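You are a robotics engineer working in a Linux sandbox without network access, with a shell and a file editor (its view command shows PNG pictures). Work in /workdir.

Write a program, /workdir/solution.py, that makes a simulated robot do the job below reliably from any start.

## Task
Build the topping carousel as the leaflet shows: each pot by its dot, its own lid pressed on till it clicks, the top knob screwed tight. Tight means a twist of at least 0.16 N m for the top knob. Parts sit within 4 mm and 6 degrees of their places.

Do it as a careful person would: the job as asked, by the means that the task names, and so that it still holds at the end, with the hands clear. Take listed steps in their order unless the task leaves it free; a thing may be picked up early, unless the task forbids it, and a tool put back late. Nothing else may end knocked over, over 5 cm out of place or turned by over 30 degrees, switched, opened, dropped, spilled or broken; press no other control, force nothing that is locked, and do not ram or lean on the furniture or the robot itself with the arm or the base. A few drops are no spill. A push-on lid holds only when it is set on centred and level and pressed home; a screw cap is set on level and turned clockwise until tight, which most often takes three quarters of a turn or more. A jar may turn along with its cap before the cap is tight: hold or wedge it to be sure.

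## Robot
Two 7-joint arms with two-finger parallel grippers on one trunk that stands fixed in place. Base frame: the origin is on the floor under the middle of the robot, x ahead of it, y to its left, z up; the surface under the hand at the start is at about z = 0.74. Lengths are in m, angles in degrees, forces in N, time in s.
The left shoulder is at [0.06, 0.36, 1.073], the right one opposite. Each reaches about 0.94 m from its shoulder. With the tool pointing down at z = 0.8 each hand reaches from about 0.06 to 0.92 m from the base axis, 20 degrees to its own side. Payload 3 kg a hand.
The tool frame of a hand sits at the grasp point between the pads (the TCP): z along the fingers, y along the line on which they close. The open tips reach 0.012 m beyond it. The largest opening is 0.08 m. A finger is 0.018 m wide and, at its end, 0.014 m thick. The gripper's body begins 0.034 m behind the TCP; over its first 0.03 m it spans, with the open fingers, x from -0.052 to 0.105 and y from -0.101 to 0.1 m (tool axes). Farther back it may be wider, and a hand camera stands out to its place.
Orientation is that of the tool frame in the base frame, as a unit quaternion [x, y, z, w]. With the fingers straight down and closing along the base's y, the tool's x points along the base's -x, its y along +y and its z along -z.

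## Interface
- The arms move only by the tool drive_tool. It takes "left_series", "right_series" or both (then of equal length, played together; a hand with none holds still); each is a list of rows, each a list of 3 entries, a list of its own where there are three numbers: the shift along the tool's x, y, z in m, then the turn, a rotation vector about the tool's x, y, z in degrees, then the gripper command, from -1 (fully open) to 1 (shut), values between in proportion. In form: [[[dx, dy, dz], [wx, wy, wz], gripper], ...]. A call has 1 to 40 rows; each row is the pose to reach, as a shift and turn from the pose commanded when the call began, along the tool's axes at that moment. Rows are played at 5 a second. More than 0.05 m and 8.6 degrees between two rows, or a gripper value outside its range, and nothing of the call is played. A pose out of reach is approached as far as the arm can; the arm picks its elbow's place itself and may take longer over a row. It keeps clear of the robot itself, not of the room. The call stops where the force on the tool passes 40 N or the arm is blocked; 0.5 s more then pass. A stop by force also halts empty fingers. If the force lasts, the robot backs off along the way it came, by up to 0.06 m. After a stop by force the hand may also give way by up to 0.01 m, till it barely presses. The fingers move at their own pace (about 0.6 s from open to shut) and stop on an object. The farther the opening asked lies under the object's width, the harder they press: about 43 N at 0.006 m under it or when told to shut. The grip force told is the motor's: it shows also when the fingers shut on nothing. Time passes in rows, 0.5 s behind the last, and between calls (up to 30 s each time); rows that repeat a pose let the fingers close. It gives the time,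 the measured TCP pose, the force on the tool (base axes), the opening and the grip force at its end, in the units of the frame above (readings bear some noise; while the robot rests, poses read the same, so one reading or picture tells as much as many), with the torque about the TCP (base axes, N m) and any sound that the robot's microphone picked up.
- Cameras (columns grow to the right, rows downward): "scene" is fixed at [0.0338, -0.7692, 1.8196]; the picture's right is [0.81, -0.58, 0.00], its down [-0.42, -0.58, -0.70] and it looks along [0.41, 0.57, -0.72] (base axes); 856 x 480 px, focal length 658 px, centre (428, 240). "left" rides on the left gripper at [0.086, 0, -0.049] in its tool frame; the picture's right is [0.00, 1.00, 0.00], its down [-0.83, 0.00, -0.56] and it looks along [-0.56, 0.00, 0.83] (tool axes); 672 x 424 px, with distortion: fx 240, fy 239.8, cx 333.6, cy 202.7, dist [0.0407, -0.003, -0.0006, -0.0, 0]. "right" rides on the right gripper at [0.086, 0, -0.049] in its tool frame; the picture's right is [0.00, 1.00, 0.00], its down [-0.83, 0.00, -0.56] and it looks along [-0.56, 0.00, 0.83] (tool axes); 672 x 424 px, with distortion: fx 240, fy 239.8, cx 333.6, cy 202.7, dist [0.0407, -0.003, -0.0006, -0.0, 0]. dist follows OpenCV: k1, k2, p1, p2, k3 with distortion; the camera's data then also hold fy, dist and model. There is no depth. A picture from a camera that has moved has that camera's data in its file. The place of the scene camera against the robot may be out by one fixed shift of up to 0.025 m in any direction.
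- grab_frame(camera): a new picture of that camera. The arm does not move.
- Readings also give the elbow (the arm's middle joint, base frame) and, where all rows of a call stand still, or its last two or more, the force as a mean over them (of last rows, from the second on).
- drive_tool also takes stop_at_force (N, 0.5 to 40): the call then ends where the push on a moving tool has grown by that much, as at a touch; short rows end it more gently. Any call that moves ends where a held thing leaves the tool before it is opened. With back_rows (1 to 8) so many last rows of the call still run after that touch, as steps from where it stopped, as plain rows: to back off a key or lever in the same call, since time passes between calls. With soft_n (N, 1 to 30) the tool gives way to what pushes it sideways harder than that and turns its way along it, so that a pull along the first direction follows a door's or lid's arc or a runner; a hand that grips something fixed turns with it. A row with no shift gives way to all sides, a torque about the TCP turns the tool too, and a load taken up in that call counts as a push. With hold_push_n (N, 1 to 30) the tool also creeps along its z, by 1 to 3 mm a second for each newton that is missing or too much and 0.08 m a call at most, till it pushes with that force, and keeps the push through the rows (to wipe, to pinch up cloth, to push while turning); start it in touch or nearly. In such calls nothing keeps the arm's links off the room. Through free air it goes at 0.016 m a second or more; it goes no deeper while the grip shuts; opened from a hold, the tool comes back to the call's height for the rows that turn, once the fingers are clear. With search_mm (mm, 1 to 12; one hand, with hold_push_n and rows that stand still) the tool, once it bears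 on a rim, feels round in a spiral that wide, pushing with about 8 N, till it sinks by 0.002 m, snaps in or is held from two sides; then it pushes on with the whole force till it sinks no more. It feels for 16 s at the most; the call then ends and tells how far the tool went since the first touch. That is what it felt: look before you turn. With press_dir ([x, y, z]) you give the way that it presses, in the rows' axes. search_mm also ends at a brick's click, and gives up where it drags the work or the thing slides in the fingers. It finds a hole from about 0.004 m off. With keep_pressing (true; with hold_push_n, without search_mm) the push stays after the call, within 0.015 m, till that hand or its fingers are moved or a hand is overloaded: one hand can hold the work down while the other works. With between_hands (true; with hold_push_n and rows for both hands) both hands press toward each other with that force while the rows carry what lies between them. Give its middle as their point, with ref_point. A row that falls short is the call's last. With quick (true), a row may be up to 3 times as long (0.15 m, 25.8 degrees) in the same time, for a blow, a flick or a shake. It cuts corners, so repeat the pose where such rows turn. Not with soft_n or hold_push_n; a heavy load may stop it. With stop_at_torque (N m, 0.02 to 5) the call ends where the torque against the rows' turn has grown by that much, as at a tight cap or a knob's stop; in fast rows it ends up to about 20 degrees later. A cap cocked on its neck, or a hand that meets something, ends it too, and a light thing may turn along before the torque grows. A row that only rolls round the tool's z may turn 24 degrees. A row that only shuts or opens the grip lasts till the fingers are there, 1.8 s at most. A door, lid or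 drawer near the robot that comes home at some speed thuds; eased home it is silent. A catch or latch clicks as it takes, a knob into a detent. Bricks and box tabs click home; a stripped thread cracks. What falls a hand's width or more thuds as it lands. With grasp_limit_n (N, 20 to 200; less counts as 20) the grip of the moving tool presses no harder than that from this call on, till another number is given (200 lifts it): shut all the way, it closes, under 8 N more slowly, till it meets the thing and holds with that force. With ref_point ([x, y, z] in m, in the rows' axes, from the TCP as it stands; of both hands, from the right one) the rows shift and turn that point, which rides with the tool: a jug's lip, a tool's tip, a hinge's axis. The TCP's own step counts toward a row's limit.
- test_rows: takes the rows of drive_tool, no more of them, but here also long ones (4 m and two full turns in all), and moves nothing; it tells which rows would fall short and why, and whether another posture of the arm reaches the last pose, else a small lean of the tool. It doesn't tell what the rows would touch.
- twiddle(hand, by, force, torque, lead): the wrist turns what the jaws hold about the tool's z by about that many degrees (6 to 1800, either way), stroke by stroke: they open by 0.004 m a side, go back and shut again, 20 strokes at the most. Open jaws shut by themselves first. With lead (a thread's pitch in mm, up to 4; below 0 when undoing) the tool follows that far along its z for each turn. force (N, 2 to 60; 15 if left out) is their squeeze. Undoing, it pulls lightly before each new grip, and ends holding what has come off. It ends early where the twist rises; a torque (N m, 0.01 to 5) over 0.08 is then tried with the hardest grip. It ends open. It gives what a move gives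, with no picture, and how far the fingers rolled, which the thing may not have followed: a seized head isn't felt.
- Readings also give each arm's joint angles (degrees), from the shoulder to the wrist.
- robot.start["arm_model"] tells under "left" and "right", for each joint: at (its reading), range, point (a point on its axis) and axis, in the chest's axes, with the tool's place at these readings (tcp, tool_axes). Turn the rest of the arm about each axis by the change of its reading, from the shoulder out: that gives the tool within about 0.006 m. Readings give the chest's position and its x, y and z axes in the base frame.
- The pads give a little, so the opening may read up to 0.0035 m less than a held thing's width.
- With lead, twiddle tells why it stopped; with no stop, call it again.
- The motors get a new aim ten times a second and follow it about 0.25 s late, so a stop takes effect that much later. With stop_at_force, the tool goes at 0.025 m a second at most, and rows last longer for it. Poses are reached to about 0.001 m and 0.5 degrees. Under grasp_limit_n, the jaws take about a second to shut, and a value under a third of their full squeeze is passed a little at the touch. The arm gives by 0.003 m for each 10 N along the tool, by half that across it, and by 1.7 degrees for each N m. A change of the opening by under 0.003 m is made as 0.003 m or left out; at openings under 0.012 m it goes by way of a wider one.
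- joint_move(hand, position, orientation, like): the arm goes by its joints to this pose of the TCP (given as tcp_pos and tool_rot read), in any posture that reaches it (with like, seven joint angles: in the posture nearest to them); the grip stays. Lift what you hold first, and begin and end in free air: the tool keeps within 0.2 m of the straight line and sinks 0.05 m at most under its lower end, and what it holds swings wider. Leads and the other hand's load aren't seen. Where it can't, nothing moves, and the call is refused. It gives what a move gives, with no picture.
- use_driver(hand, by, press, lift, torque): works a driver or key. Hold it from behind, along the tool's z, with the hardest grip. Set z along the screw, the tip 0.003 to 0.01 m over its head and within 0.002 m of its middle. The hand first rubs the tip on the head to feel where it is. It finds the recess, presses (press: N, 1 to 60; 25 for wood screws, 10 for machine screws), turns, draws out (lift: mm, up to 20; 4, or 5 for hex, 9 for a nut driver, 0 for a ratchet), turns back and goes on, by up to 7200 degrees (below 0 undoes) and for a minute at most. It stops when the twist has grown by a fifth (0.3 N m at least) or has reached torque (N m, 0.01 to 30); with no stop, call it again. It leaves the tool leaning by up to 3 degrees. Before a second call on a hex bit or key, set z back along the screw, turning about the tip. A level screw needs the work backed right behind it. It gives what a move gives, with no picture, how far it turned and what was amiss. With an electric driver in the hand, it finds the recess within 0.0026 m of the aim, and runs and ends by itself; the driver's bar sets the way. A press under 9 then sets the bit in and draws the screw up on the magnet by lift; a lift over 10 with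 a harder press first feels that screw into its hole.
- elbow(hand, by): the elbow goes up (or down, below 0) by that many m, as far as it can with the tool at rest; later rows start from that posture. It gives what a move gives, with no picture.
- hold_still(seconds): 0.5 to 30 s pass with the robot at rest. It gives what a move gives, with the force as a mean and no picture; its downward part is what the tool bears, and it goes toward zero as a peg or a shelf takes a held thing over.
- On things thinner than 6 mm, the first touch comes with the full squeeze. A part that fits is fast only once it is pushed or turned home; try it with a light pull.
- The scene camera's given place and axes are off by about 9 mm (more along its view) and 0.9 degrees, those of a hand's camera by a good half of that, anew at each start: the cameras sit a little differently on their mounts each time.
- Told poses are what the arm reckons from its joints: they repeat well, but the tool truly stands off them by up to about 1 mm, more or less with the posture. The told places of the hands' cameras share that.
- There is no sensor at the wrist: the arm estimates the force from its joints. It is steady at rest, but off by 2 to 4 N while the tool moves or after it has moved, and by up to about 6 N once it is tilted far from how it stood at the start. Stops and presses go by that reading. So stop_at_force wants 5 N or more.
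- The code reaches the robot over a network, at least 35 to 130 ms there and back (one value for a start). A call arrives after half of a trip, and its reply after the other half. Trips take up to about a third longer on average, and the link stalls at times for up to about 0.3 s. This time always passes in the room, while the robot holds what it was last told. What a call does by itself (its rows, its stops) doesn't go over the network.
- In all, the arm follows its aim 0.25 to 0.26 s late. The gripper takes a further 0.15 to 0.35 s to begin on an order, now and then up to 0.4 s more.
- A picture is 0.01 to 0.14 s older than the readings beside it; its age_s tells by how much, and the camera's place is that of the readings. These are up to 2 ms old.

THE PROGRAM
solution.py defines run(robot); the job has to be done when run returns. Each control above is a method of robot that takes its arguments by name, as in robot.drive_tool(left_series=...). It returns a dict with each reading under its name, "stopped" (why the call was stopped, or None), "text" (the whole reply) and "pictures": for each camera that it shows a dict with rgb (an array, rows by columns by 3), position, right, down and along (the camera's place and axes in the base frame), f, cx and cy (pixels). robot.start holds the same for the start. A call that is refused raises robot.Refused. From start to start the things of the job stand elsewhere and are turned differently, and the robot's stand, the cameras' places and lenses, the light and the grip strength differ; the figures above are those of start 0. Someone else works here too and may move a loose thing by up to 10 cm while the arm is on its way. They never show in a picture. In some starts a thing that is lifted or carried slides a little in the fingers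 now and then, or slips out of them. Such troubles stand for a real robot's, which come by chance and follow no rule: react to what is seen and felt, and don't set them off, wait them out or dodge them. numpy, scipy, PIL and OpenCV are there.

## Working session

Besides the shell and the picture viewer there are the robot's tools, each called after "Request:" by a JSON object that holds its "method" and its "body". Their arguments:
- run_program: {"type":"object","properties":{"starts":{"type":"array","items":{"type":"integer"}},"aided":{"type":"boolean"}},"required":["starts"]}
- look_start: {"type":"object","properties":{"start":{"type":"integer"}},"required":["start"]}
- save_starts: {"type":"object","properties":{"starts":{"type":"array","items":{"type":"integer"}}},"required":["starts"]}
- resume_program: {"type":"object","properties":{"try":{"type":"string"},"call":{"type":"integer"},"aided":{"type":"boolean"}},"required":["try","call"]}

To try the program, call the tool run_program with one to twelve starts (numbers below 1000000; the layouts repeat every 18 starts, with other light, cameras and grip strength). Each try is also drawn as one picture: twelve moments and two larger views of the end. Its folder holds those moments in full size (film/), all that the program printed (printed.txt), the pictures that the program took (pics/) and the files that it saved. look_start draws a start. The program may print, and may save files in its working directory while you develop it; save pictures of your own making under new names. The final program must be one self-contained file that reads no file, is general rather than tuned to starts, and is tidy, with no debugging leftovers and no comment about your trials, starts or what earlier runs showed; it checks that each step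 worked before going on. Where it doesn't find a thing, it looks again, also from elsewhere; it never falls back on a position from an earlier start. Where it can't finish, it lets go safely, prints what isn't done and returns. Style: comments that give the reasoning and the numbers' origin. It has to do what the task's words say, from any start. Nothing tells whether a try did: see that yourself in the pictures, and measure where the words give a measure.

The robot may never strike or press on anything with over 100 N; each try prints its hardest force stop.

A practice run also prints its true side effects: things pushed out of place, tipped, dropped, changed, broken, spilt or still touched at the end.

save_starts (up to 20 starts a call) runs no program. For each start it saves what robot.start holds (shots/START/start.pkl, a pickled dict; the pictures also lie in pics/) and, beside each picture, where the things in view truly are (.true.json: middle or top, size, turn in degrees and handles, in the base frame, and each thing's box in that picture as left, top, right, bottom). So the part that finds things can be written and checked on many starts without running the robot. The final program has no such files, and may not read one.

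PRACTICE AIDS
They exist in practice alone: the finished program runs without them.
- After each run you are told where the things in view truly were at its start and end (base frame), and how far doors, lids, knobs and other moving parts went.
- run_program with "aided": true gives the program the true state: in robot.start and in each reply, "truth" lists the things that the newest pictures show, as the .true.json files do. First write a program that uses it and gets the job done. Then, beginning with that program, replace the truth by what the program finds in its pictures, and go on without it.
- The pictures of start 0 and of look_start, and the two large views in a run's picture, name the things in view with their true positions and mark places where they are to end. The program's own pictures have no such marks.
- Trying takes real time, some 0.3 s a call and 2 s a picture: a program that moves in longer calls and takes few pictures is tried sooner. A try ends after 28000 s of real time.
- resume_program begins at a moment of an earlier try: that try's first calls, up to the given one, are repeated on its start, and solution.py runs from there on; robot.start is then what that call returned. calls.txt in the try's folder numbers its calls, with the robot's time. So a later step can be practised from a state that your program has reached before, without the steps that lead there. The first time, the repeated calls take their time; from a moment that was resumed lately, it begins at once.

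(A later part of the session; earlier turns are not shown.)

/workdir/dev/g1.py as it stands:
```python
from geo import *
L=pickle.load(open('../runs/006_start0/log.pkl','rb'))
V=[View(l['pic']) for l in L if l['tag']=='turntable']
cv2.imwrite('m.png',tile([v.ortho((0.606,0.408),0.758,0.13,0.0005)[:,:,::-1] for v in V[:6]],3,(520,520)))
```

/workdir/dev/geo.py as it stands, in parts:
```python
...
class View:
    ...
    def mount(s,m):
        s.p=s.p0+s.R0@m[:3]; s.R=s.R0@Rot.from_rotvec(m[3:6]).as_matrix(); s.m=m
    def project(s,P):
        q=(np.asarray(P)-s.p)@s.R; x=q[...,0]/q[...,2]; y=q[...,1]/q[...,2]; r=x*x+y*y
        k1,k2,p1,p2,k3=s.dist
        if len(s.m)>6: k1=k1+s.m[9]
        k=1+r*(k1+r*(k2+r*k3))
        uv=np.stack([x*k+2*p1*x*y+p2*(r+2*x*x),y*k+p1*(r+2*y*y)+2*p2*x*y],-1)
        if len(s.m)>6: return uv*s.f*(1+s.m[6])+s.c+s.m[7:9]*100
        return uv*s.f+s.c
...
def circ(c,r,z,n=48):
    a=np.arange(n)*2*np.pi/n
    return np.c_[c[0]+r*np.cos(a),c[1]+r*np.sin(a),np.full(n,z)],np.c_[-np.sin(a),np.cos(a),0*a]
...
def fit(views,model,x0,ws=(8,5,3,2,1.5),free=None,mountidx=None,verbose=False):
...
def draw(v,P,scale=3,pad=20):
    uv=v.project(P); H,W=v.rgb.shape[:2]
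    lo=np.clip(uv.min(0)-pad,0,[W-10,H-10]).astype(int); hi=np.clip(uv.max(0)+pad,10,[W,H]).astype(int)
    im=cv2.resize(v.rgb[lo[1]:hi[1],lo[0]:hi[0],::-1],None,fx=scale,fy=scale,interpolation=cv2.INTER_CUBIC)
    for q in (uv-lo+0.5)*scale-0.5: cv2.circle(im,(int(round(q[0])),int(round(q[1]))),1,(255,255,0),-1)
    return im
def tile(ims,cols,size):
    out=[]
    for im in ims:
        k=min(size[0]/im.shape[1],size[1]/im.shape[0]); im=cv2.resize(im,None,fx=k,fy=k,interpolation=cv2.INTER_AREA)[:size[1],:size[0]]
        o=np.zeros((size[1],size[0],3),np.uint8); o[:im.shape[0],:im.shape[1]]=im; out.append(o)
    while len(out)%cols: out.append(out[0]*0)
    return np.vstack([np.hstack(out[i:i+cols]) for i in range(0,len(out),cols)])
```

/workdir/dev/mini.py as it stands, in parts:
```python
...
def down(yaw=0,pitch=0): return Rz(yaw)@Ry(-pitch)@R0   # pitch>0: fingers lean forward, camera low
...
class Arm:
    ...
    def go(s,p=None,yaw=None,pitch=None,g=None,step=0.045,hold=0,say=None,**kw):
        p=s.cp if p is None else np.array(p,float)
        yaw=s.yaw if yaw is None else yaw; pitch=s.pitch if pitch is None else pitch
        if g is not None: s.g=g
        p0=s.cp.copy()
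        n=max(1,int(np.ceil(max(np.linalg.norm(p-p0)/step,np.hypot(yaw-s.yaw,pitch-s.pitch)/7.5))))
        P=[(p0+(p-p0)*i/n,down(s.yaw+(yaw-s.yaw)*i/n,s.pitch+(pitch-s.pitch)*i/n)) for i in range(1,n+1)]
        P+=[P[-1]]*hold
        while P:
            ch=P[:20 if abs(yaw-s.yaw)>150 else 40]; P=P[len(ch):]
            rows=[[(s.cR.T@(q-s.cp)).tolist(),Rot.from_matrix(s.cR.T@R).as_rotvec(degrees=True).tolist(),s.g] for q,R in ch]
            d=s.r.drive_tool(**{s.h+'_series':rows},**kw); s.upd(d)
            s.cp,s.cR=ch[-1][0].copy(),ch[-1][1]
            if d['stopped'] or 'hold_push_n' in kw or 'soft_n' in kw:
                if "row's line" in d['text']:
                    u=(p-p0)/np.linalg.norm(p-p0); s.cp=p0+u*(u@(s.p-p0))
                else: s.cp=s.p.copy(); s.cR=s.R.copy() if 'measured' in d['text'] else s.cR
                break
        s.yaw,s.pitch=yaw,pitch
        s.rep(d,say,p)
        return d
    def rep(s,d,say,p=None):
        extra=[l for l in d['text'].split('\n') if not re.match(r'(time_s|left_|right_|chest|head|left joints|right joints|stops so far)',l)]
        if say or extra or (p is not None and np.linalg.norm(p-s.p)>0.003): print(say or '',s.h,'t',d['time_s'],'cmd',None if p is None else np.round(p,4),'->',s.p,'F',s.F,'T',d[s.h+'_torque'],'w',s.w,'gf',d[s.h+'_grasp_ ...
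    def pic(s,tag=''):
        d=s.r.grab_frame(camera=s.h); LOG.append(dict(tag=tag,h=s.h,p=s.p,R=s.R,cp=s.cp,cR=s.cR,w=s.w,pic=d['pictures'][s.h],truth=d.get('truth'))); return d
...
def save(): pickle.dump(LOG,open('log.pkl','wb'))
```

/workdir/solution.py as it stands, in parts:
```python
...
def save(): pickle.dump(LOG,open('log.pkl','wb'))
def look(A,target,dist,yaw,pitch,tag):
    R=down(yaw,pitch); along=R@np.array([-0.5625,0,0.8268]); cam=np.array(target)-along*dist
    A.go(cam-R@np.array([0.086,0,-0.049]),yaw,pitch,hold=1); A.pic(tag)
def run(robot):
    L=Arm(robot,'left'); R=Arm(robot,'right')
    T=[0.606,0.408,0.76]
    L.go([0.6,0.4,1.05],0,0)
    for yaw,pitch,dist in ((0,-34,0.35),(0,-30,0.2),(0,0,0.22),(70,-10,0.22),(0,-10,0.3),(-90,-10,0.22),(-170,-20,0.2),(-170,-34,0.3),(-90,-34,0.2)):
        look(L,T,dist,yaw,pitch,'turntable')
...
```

View /workdir/dev/m.png

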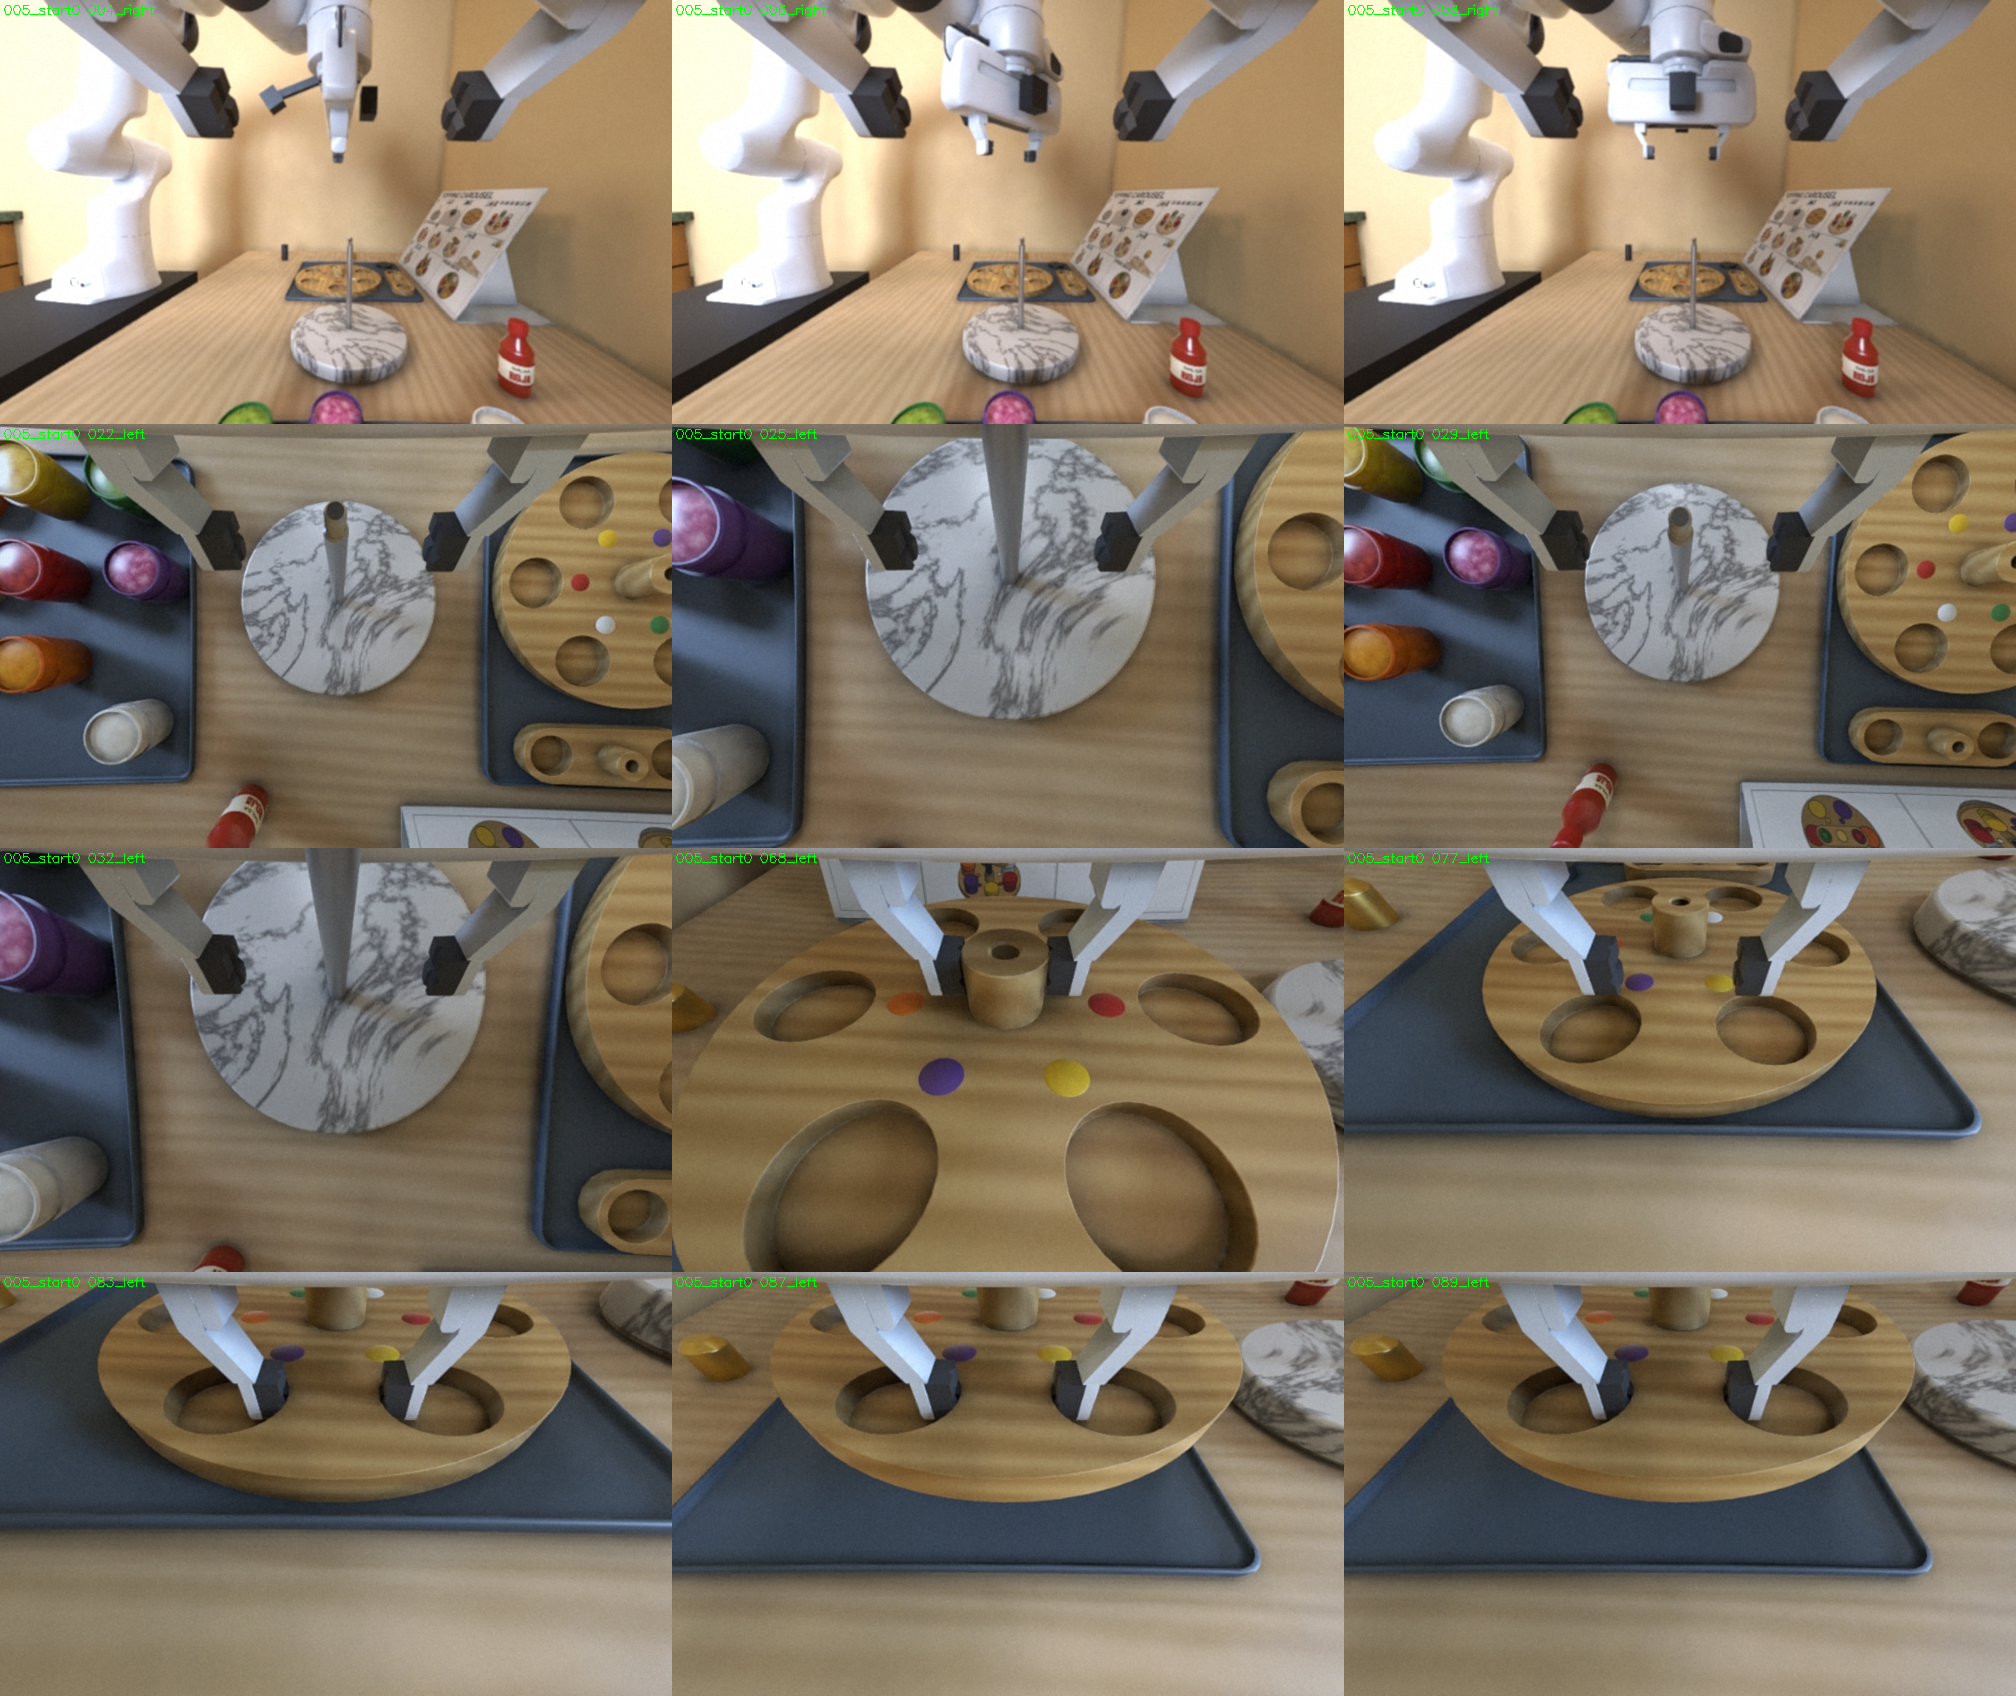

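```bash
cd /workdir; python3 - <<'E'
s=open('dev/mini.py').read()
s=s.replace("""        n=max(1,int(np.ceil(max(np.linalg.norm(p-p0)/step,np.hypot(yaw-s.yaw,pitch-s.pitch)/7.5))))
        P=[(p0+(p-p0)*i/n,down(s.yaw+(yaw-s.yaw)*i/n,s.pitch+(pitch-s.pitch)*i/n)) for i in range(1,n+1)]""","""        rest=Rot.from_matrix(down(s.yaw,s.pitch).T@s.cR).as_rotvec(degrees=True)
        n=max(1,int(np.ceil(max(np.linalg.norm(p-p0)/step,(np.linalg.norm(rest)+np.hypot(yaw-s.yaw,pitch-s.pitch))/7.5))))
        P=[(p0+(p-p0)*i/n,down(s.yaw+(yaw-s.yaw)*i/n,s.pitch+(pitch-s.pitch)*i/n)@Rot.from_rotvec(rest*(1-i/n),degrees=True).as_matrix()) for i in range(1,n+1)]""")
s=s.replace("""            if d['stopped'] or 'hold_push_n' in kw or 'soft_n' in kw:""","""            if 'out of reach' in d['text']: s.cp=s.p.copy(); s.cR=s.R.copy(); break
            if d['stopped'] or 'hold_push_n' in kw or 'soft_n' in kw:""")
s=s.replace("'|'.join(extra)[:330])","'|'.join(extra).replace(\"the force on the tool changed by as much as was asked; the commanded pose now lies on the row's line, as far along as the tool got\",'touch')[:330])")
s+='''
def look(A,target,dist,yaw,pitch,tag):
    R=down(yaw,pitch); along=R@np.array([-0.5625,0,0.8268]); cam=np.array(target)-along*dist
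    A.go(cam-R@np.array([0.086,0,-0.049]),yaw,pitch,hold=1); A.pic(tag)
def run(robot):
    try: main(robot)
    finally: save()
'''
open('dev/mini.py','w').write(s)
E
cat dev/mini.py > solution.py; cat >> solution.py <<'E'
def main(robot):
    L=Arm(robot,'left'); R=Arm(robot,'right')
    T=[0.606,0.408,0.76]
    L.go([0.6,0.4,1.05],0,0)
    for yaw,pitch,dist in ((0,-34,0.35),(0,-30,0.2),(0,0,0.22),(70,-10,0.22),(0,-10,0.3),(-90,-10,0.22),(-170,-20,0.2),(-170,-34,0.3),(-90,-34,0.2)):
        look(L,T,dist,yaw,pitch,'turntable')
    L.go([0.6,0.4,1.0],0,0)
    for tag,T in (('tier',[0.773,0.39,0.76]),('ring',[0.766,0.548,0.755]),('knob',[0.66,0.66,0.76]),('spacer',[0.406,0.632,0.78])):
        for yaw,pitch,dist in ((0,0,0.17),(45,-5,0.18),(-50,-5,0.18),(0,-10,0.17),(0,20,0.17)):
            if tag=='spacer' and pitch>0: continue
            if tag in('knob','spacer') and yaw==45: yaw=20
            look(L,T,dist,yaw,pitch,tag)
        L.go(L.cp+[0,0,0.05],0,0)
    L.go([0.55,0.3,1.05],0,0)
    for yaw,pitch,dist in ((0,30,0.15),(0,0,0.15),(-60,0,0.15),(-60,30,0.15),(60,20,0.15),(0,-30,0.15)):
        look(L,[0.622,0.129,0.91],dist,yaw,pitch,'spindle')
    L.go([0.55,0.3,1.05],0,0)
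    for yaw,pitch,dist in ((0,-34,0.35),(0,0,0.2),(70,-10,0.2),(-70,-10,0.2),(0,0,0.25),(150,-20,0.25),(0,15,0.2)):
        look(R,[0.56,-0.185,0.77],dist,yaw,pitch,'pots')
    R.go([0.6,-0.2,1.0],0,0)
    for yaw,pitch,dist in ((0,25,0.2),(30,25,0.2),(10,40,0.2)):
        look(R,[0.934,-0.163,0.79],dist,yaw,pitch,'bottle')
E
```

```text
(no output)
```

Request:
{"method": "run_program", "body": {"starts": [0]}}

```text
start 0: the program ran to its end; ended at 127 s after 97 calls; force stops 0; side effects: none; picture: runs/007_start0/film.png
truly, at the start (base frame, m): marble foot middle [0.622, 0.129, 0.829], turned 70.0 degrees; bearing ring middle [0.766, 0.548, 0.75], turned -90.0 degrees; turntable middle [0.606, 0.408, 0.764], turned -90.0 degrees; salsa pot middle [0.603, -0.144, 0.765], turned -90.0 degrees; sour cream pot middle [0.747, -0.064, 0.765], turned 23.0 degrees; guacamole pot middle [0.521, -0.062, 0.765], turned -90.0 degrees; cheese dip pot middle [0.685, -0.144, 0.765], turned -90.0 degrees; pickled onion pot middle [0.602, -0.049, 0.765], turned 31.0 degrees; sweet corn pot middle [0.521, -0.144, 0.765], turned -90.0 degrees; spacer column middle [0.406, 0.632, 0.77], turned -39.0 degrees; bottle tier middle [0.773, 0.39, 0.759], turned -90.0 degrees; red sauce bottle middle [0.833, 0.039, 0.785], turned -138.0 degrees; green sauce bottle middle [0.934, -0.163, 0.785], turned -77.0 degrees; red lid middle [0.589, -0.446, 0.747], turned -128.0 degrees; white lid middle [0.603, -0.226, 0.751], turned -90.0 degrees; green lid middle [0.738, -0.401, 0.747], turned -67.0 degrees
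truly, at the end (base frame, m): marble foot middle [0.622, 0.129, 0.829], turned 70.0 degrees; bearing ring middle [0.766, 0.548, 0.75], turned -90.0 degrees; turntable middle [0.606, 0.408, 0.764], turned -90.0 degrees; salsa pot middle [0.603, -0.144, 0.765], turned -90.0 degrees; sour cream pot middle [0.747, -0.064, 0.765], turned 23.0 degrees; guacamole pot middle [0.521, -0.062, 0.765], turned -90.0 degrees; cheese dip pot middle [0.685, -0.144, 0.765], turned -90.0 degrees; pickled onion pot middle [0.602, -0.049, 0.765], turned 31.0 degrees; sweet corn pot middle [0.521, -0.144, 0.765], turned -90.0 degrees; spacer column middle [0.406, 0.632, 0.77], turned -39.0 degrees; bottle tier middle [0.773, 0.39, 0.759], turned -90.0 degrees; red sauce bottle middle [0.833, 0.039, 0.785], turned -138.0 degrees; green sauce bottle middle [0.934, -0.163, 0.785], turned -77.0 degrees; red lid middle [0.589, -0.446, 0.747], turned -128.0 degrees; white lid middle [0.603, -0.226, 0.751], turned -90.0 degrees; green lid middle [0.738, -0.401, 0.747], turned -67.0 degrees
```

```bash
cd /workdir/dev; sed -i 's/006_/007_/' g1.py; python3 g1.py
```

```text
(no output)
```

View /workdir/dev/m.png

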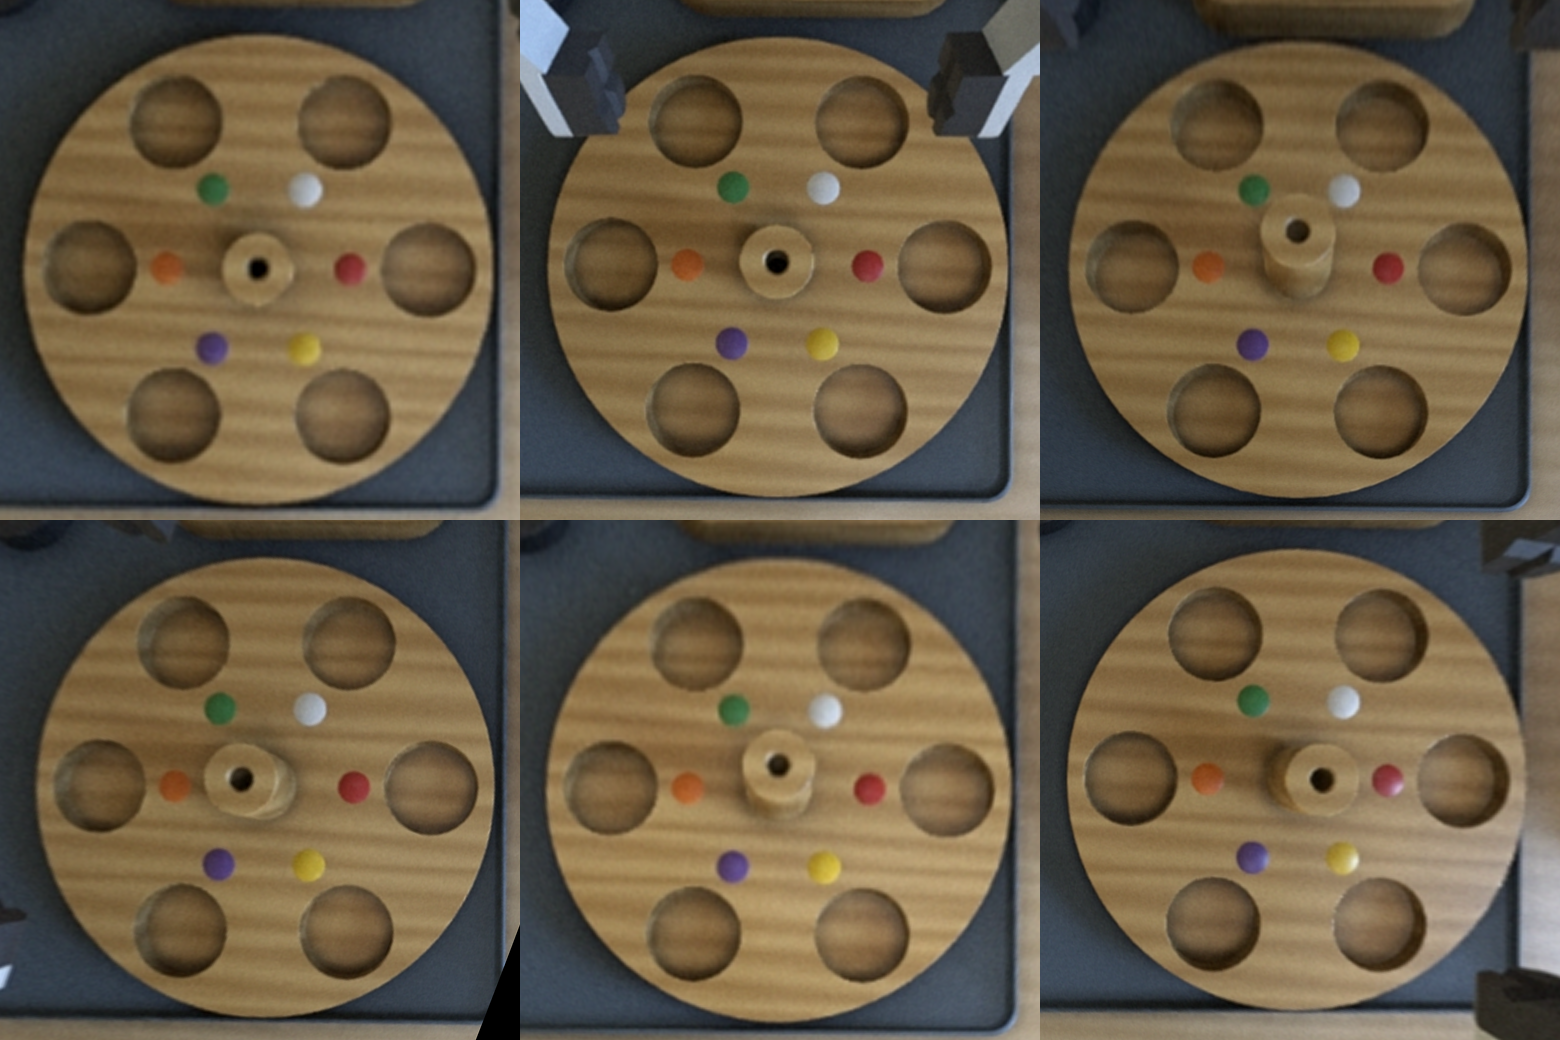

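```bash
cd /workdir/dev; cat > g1.py <<'E'
from geo import *
np.set_printoptions(precision=5,suppress=True,linewidth=170)
L=pickle.load(open('../runs/007_start0/log.pkl','rb'))
V=[View(l['pic']) for l in L if l['tag']=='turntable']
def model(x,v):
    cx,cy,z,a,Rw,rw,Rd,rd,zd,R,zh,rh,rb=x[:13]; parts=[circ((cx,cy),R,z,96),circ((cx,cy),rh,z+zh,24),circ((cx,cy),rb,z+zh,16)]
    for k in range(6):
        u=np.array([np.cos(a+k*np.pi/3),np.sin(a+k*np.pi/3)])
        parts+=[circ(x[:2]+Rw*u,rw,z,32),circ(x[:2]+Rd*u,rd,z+zd,16)]
    return np.vstack([p[0] for p in parts]),np.vstack([p[1] for p in parts])
x=np.r_[0.606,0.408,0.758,np.pi/2,0.087,0.024,0.047,0.008,0,0.12,0.026,0.0175,0.0058,np.zeros(10)]
x=fit(V,model,x,ws=(12,10,8,6,4,3),free=[0,1,2,3,13,14,15,16,17,18],mountidx=slice(13,23),verbose=True);print(x)
x=fit(V,model,x,ws=(4,3,2,2,1.5,1.5),free=range(19),mountidx=slice(13,23),verbose=True);print(x)
np.save('m0.npy',x[13:19])
for v in V:
    v.mount(x[13:19]); y=fit([v],model,x,ws=(2,1.5,1.5),free=range(4)); print(((y-x)[:4]*[1000,1000,1000,57.3]).round(2))
cv2.imwrite('m.png',tile([draw(v,model(x,v)[0]) for v in V[1:3]],2,(900,850)))
x=fit(V,model,x,ws=(3,2,2,1.5,1.5),free=range(23),mountidx=slice(13,23),verbose=True);print(x)
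E
python3 g1.py
```

```text
med 0.354 n 3807 per view [0.2, 0.47, 0.34, 0.36, 0.21, 0.41, 0.49, 0.26, 0.49]
[ 0.60469  0.40738  0.75736  1.56307  0.087    0.024    0.047    0.008    0.       0.12     0.026    0.0175   0.0058  -0.00237 -0.00058 -0.00797 -0.0102   0.00235
  0.00012  0.       0.       0.       0.     ]
med 0.168 n 3793 per view [0.13, 0.21, 0.18, 0.19, 0.13, 0.18, 0.19, 0.09, 0.25]
[ 0.60474  0.40743  0.75726  1.56489  0.08691  0.02445  0.04699  0.0083   0.00028  0.11989  0.02529  0.01689  0.00522 -0.00225 -0.00066 -0.00786 -0.01048  0.00209
 -0.00104  0.       0.       0.       0.     ]
[0.04 0.05 0.31 0.03]
[0.12 0.22 0.2  0.  ]
[-0.06 -0.09 -0.26  0.01]
[ 0.22  0.07 -0.24 -0.02]
[-0.08 -0.2  -0.1   0.01]
[-0.12 -0.09  0.32 -0.01]
[-0.17 -0.13  0.02 -0.05]
[ 0.01 -0.04 -0.06 -0.01]
[ 0.18  0.28  0.08 -0.03]
med 0.162 n 3793 per view [0.13, 0.16, 0.18, 0.18, 0.13, 0.19, 0.17, 0.1, 0.28]
[ 0.60474  0.40744  0.75709  1.56086  0.08637  0.02429  0.04668  0.00824  0.00048  0.11916  0.0254   0.01678  0.00519 -0.00228 -0.00073 -0.00776 -0.00934 -0.00051
  0.00293  0.00627 -0.0072  -0.00346  0.00308]
```

```bash
cd /workdir/dev; cat > g2.py <<'E'
from geo import *
np.set_printoptions(precision=5,suppress=True,linewidth=170)
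L=pickle.load(open('../runs/007_start0/log.pkl','rb')); m=np.load('m0.npy')
def VV(tag):
    V=[View(l['pic']) for l in L if l['tag']==tag]
    for v in V: v.mount(m)
    return V
def crop(v,c,r,k=6):
    u=v.project(np.array(c)).astype(int); return cv2.resize(v.rgb[max(u[1]-r,0):u[1]+r,max(u[0]-r,0):u[0]+r,::-1],None,fx=k,fy=k,interpolation=cv2.INTER_CUBIC)
if __name__=='__main__':
  ims=[]
  for v in VV('spindle')[:6]: ims.append(crop(v,[0.621,0.129,0.905],40))
  for v in VV('knob')[::2]: ims.append(crop(v,[0.66,0.66,0.755],40))
  for v in VV('spacer')[:2]: ims.append(crop(v,[0.406,0.632,0.77],50))
  for v in VV('ring')[4:]: ims.append(crop(v,[0.766,0.548,0.755],50))
  for v in VV('tier')[::4]: ims.append(crop(v,[0.773,0.39,0.755],125))
  for v in VV('pots')[6:]: v.mount(m*0); ims.append(crop(v,[0.521,-0.144,0.765],60));ims.append(crop(v,[0.521,-0.226,0.75],60))
  for v in VV('bottle')[::2]: v.mount(m*0); ims.append(crop(v,[0.934,-0.163,0.79],70))
  cv2.imwrite('m.png',tile(ims,6,(320,320)))
E
python3 g2.py
```

```text
(no output)
```

View /workdir/dev/m.png

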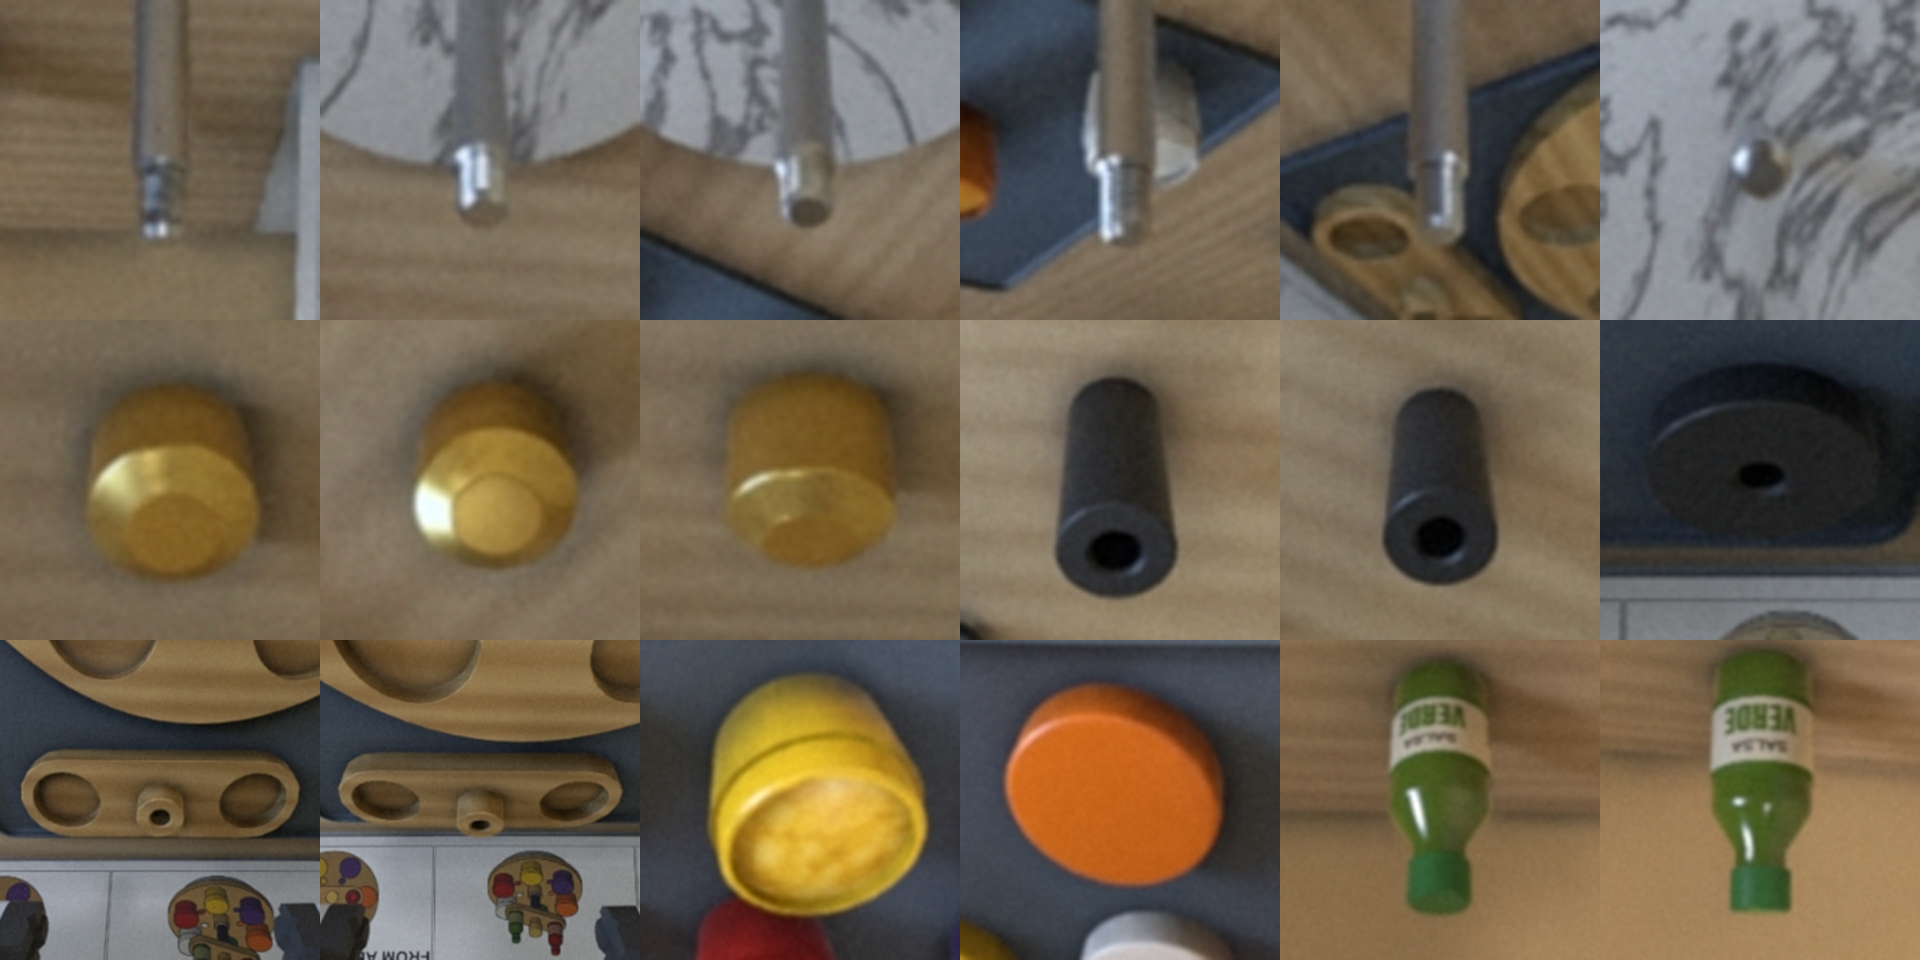

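```bash
cd /workdir/dev; cat > g3.py <<'E'
from g2 import *
def solid(c,prof,rings,v,n=32):
    prof=np.array(prof,float); eye=v.p-np.array(c); d=np.hypot(*eye[:2]); az=np.arctan2(eye[1],eye[0])
    parts=[circ((0,0),r,z,n) for r,z in rings]; ok=[np.ones(n,bool)]*len(rings)
    for (r1,z1),(r2,z2) in zip(prof[:-1],prof[1:]):
        k=(r2-r1)/max(z2-z1,1e-6); cs=(r1+k*(eye[2]-z1))/d
        for sg in (-1,1):
            a=az+sg*np.arccos(np.clip(cs,-1,1)); t=np.linspace(0.15,0.85,6); r=r1+(r2-r1)*t
            T=np.array([k*np.cos(a),k*np.sin(a),1]); T/=np.linalg.norm(T)
            parts.append((np.c_[r*np.cos(a),r*np.sin(a),z1+(z2-z1)*t],np.tile(T,(6,1)))); ok.append(np.full(6,abs(cs)<1 and z2-z1>0.003))
    P=np.vstack([p[0] for p in parts]); T=np.vstack([p[1] for p in parts]); ok=np.concatenate(ok)
    zs=P[:,2:3]+(prof[-1,1]-P[:,2:3])*np.linspace(0.1,1,12)[None]; s=(zs-P[:,2:3])/(eye[2]-P[:,2:3])
    Q=P[:,None,:2]+(eye[:2]-P[:,:2])[:,None]*s[...,None]
    ok&=~((np.linalg.norm(Q,axis=2)<np.interp(zs,prof[:,1],prof[:,0])-1e-4)&(zs>P[:,2:3]+1e-4)).any(1)
    return P+c,T,ok
ims=[]
def job(tag,model,x,f0,f1,ws=(6,4,3),show=(0,),V=None):
    V=V or VV(tag); x=fit(V,model,x,ws=ws,free=f0); x=fit(V,model,x,ws=(3,2.5,2,1.5,1.5,1.5),free=f1,verbose=True); print(tag,x)
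    for i in show:
        P,T,ok=model(x,V[i]); ims.append(draw(V[i],P[ok],6,8))
    return x
if __name__=='__main__':
  job('knob',lambda x,v:solid([x[0],x[1],0.7393],[(x[2],0),(x[2],x[3]),(x[4],x[5])],[(x[2],0),(x[2],x[3]),(x[4],x[5])],v),[0.661,0.655,0.015,0.022,0.008,0.027],[0,1],range(6),ws=(14,10,6,4),show=(0,4))
  job('spacer',lambda x,v:solid([x[0],x[1],0.7393],[(x[2],0),(x[2],x[3])],[(x[2],0),(x[2],x[3]),(x[4],x[3])],v),[0.405,0.632,0.013,0.06,0.005],[0,1],range(5))
  job('ring',lambda x,v:solid([x[0],x[1],0.7433],[(x[2],0),(x[2],x[3])],[(x[2],0),(x[2],x[3]),(x[4],x[3])],v),[0.765,0.548,0.027,0.012,0.005],[0,1],range(5))
  def foot(x,v):
      a=solid([x[0],x[1],0.7393],[(x[2],0),(x[2],x[3])],[(x[2],x[3])],v,96); b=solid([x[4],x[5],0.7393],[(x[6],0.03),(x[6],0.07),(x[6],0.11),(x[6],0.14),(x[6],0.165)],[],v) if 0 else solid([x[4],x[5],0.7393],[(x[6],0.03),(x[6],0.07),(x[6],0.11),(x[6],0.14),(x[6],0.165)],[(x[7],x[8])],v,12)
      return [np.concatenate([p,q]) for p,q in zip(a,b)]
  job('spindle',foot,[0.621,0.129,0.095,0.022,0.621,0.129,0.004,0.003,0.179],[0,1,3,4,5],range(9),ws=(4,3,3),show=(1,3))
  def tier(x,v):
      cx,cy,a,z,d,rw,R,rh,zh,rb=x; u=np.array([np.cos(a),np.sin(a)]); parts=[]
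      for sg in (-1,1):
          c=x[:2]+sg*d*u; P,T=circ(c,rw,z,32); parts.append((P,T,np.ones(32,bool))); P,T=circ(c,R,z,32); parts.append((P,T,(P[:,:2]-c)@u*sg>0))
      parts.append(solid([cx,cy,z],[(rh,0),(rh,zh)],[(rh,zh),(rb,zh)],v,24))
      return [np.concatenate([p[i] for p in parts]) for i in range(3)]
  job('tier',tier,[0.772,0.389,np.pi/2,0.757,0.053,0.019,0.027,0.013,0.016,0.005],[0,1,2,3],range(10))
  V=VV('pots')
  C=[(0.521,-0.226),(0.603,-0.226),(0.685,-0.226),(0.603,-0.308)]
  def lids(x,v):
      parts=[solid([x[8+2*i],x[9+2*i],x[6]],[(x[7],0),(x[7],0.015)],[(x[7],0),(x[7],0.015)],v) for i in range(4)]
      return [np.concatenate([p[i] for p in parts]) for i in range(3)]
  x=np.r_[np.zeros(6),0.744,0.028,np.ravel(C)]
  x=fit(V,lids,x,ws=(10,8,6,4,3,2,1.5),mountidx=slice(0,6),verbose=True); print('lids',x); np.save('m0r.npy',x[:6]); z0=x[6]
  P,T,ok=lids(x,V[-1]); ims.append(draw(V[-1],P[ok],6,8))
  job('pot',lambda x,v:solid([x[0],x[1],z0],[(x[2],0),(x[3],x[4]),(x[5],x[4]+1e-4),(x[5],x[6])],[(x[2],0),(x[3],x[4]),(x[5],x[6]),(x[7],x[6])],v),[0.521,-0.144,0.022,0.026,0.032,0.025,0.043,0.022],[0,1],range(8),V=V,show=(1,6))
  W=VV('bottle')
  for v in W: v.mount(x[:6])
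  job('bottle',lambda x,v:solid([x[0],x[1],z0-0.004],[(x[2],0),(x[2],x[3]),(x[4],x[5]),(x[4],x[7]),(x[6],x[7]+1e-4),(x[6],x[8])],[(x[2],0),(x[6],x[8]),(x[6],x[7]),(x[2],x[9]),(x[2],x[10])],v),[0.934,-0.163,0.018,0.055,0.008,0.07,0.0095,0.078,0.09,0.018,0.042],[0,1],range(2,11),V=W,show=(0,2))
  cv2.imwrite('m.png',tile(ims,6,(320,380)))
E
python3 g3.py
```

```text
med 0.254 n 437 per view [0.21, 0.11, 0.43, 0.26, 0.3]
knob [0.66188 0.6615  0.01575 0.02301 0.00873 0.02844]
med 0.2 n 364 per view [0.2, 0.17, 0.2, 0.25]
spacer [0.40524 0.63036 0.01281 0.05868 0.0053 ]
med 0.292 n 411 per view [0.27, 0.25, 0.29, 0.32, 0.35]
ring [0.76491 0.54759 0.02683 0.0106  0.00527]
med 0.228 n 801 per view [0.23, 0.15, 0.26, 0.24, 0.24, 0.25]
spindle [0.62121 0.12894 0.09419 0.02352 0.62167 0.12903 0.00491 0.00282 0.17951]
med 0.24 n 771 per view [0.22, 0.21, 0.2, 0.43, 0.23]
tier [0.77185 0.38946 1.56331 0.7573  0.05386 0.01906 0.02634 0.01294 0.01564 0.00533]
med 0.232 n 1546 per view [0.21, 0.36, 0.18, 0.21, 0.22, 0.2, 0.32]
lids [ 0.00063  0.00345  0.00157  0.00767 -0.00306 -0.01816  0.74398  0.02819  0.52127 -0.22759  0.604   -0.22692  0.68672 -0.22621  0.6047  -0.30972]
med 0.279 n 733 per view [0.42, 0.33, 0.18, 0.14, 0.16, 0.32, 0.54]
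pot [ 0.5205  -0.14444  0.02282  0.02635  0.03233  0.02441  0.04296  0.02182]
med 0.393 n 432 per view [0.29, 0.41, 0.46]
bottle [ 0.9352  -0.16347  0.01799  0.05416  0.00883  0.06919  0.00985  0.07614  0.0904   0.01811  0.04199]
```

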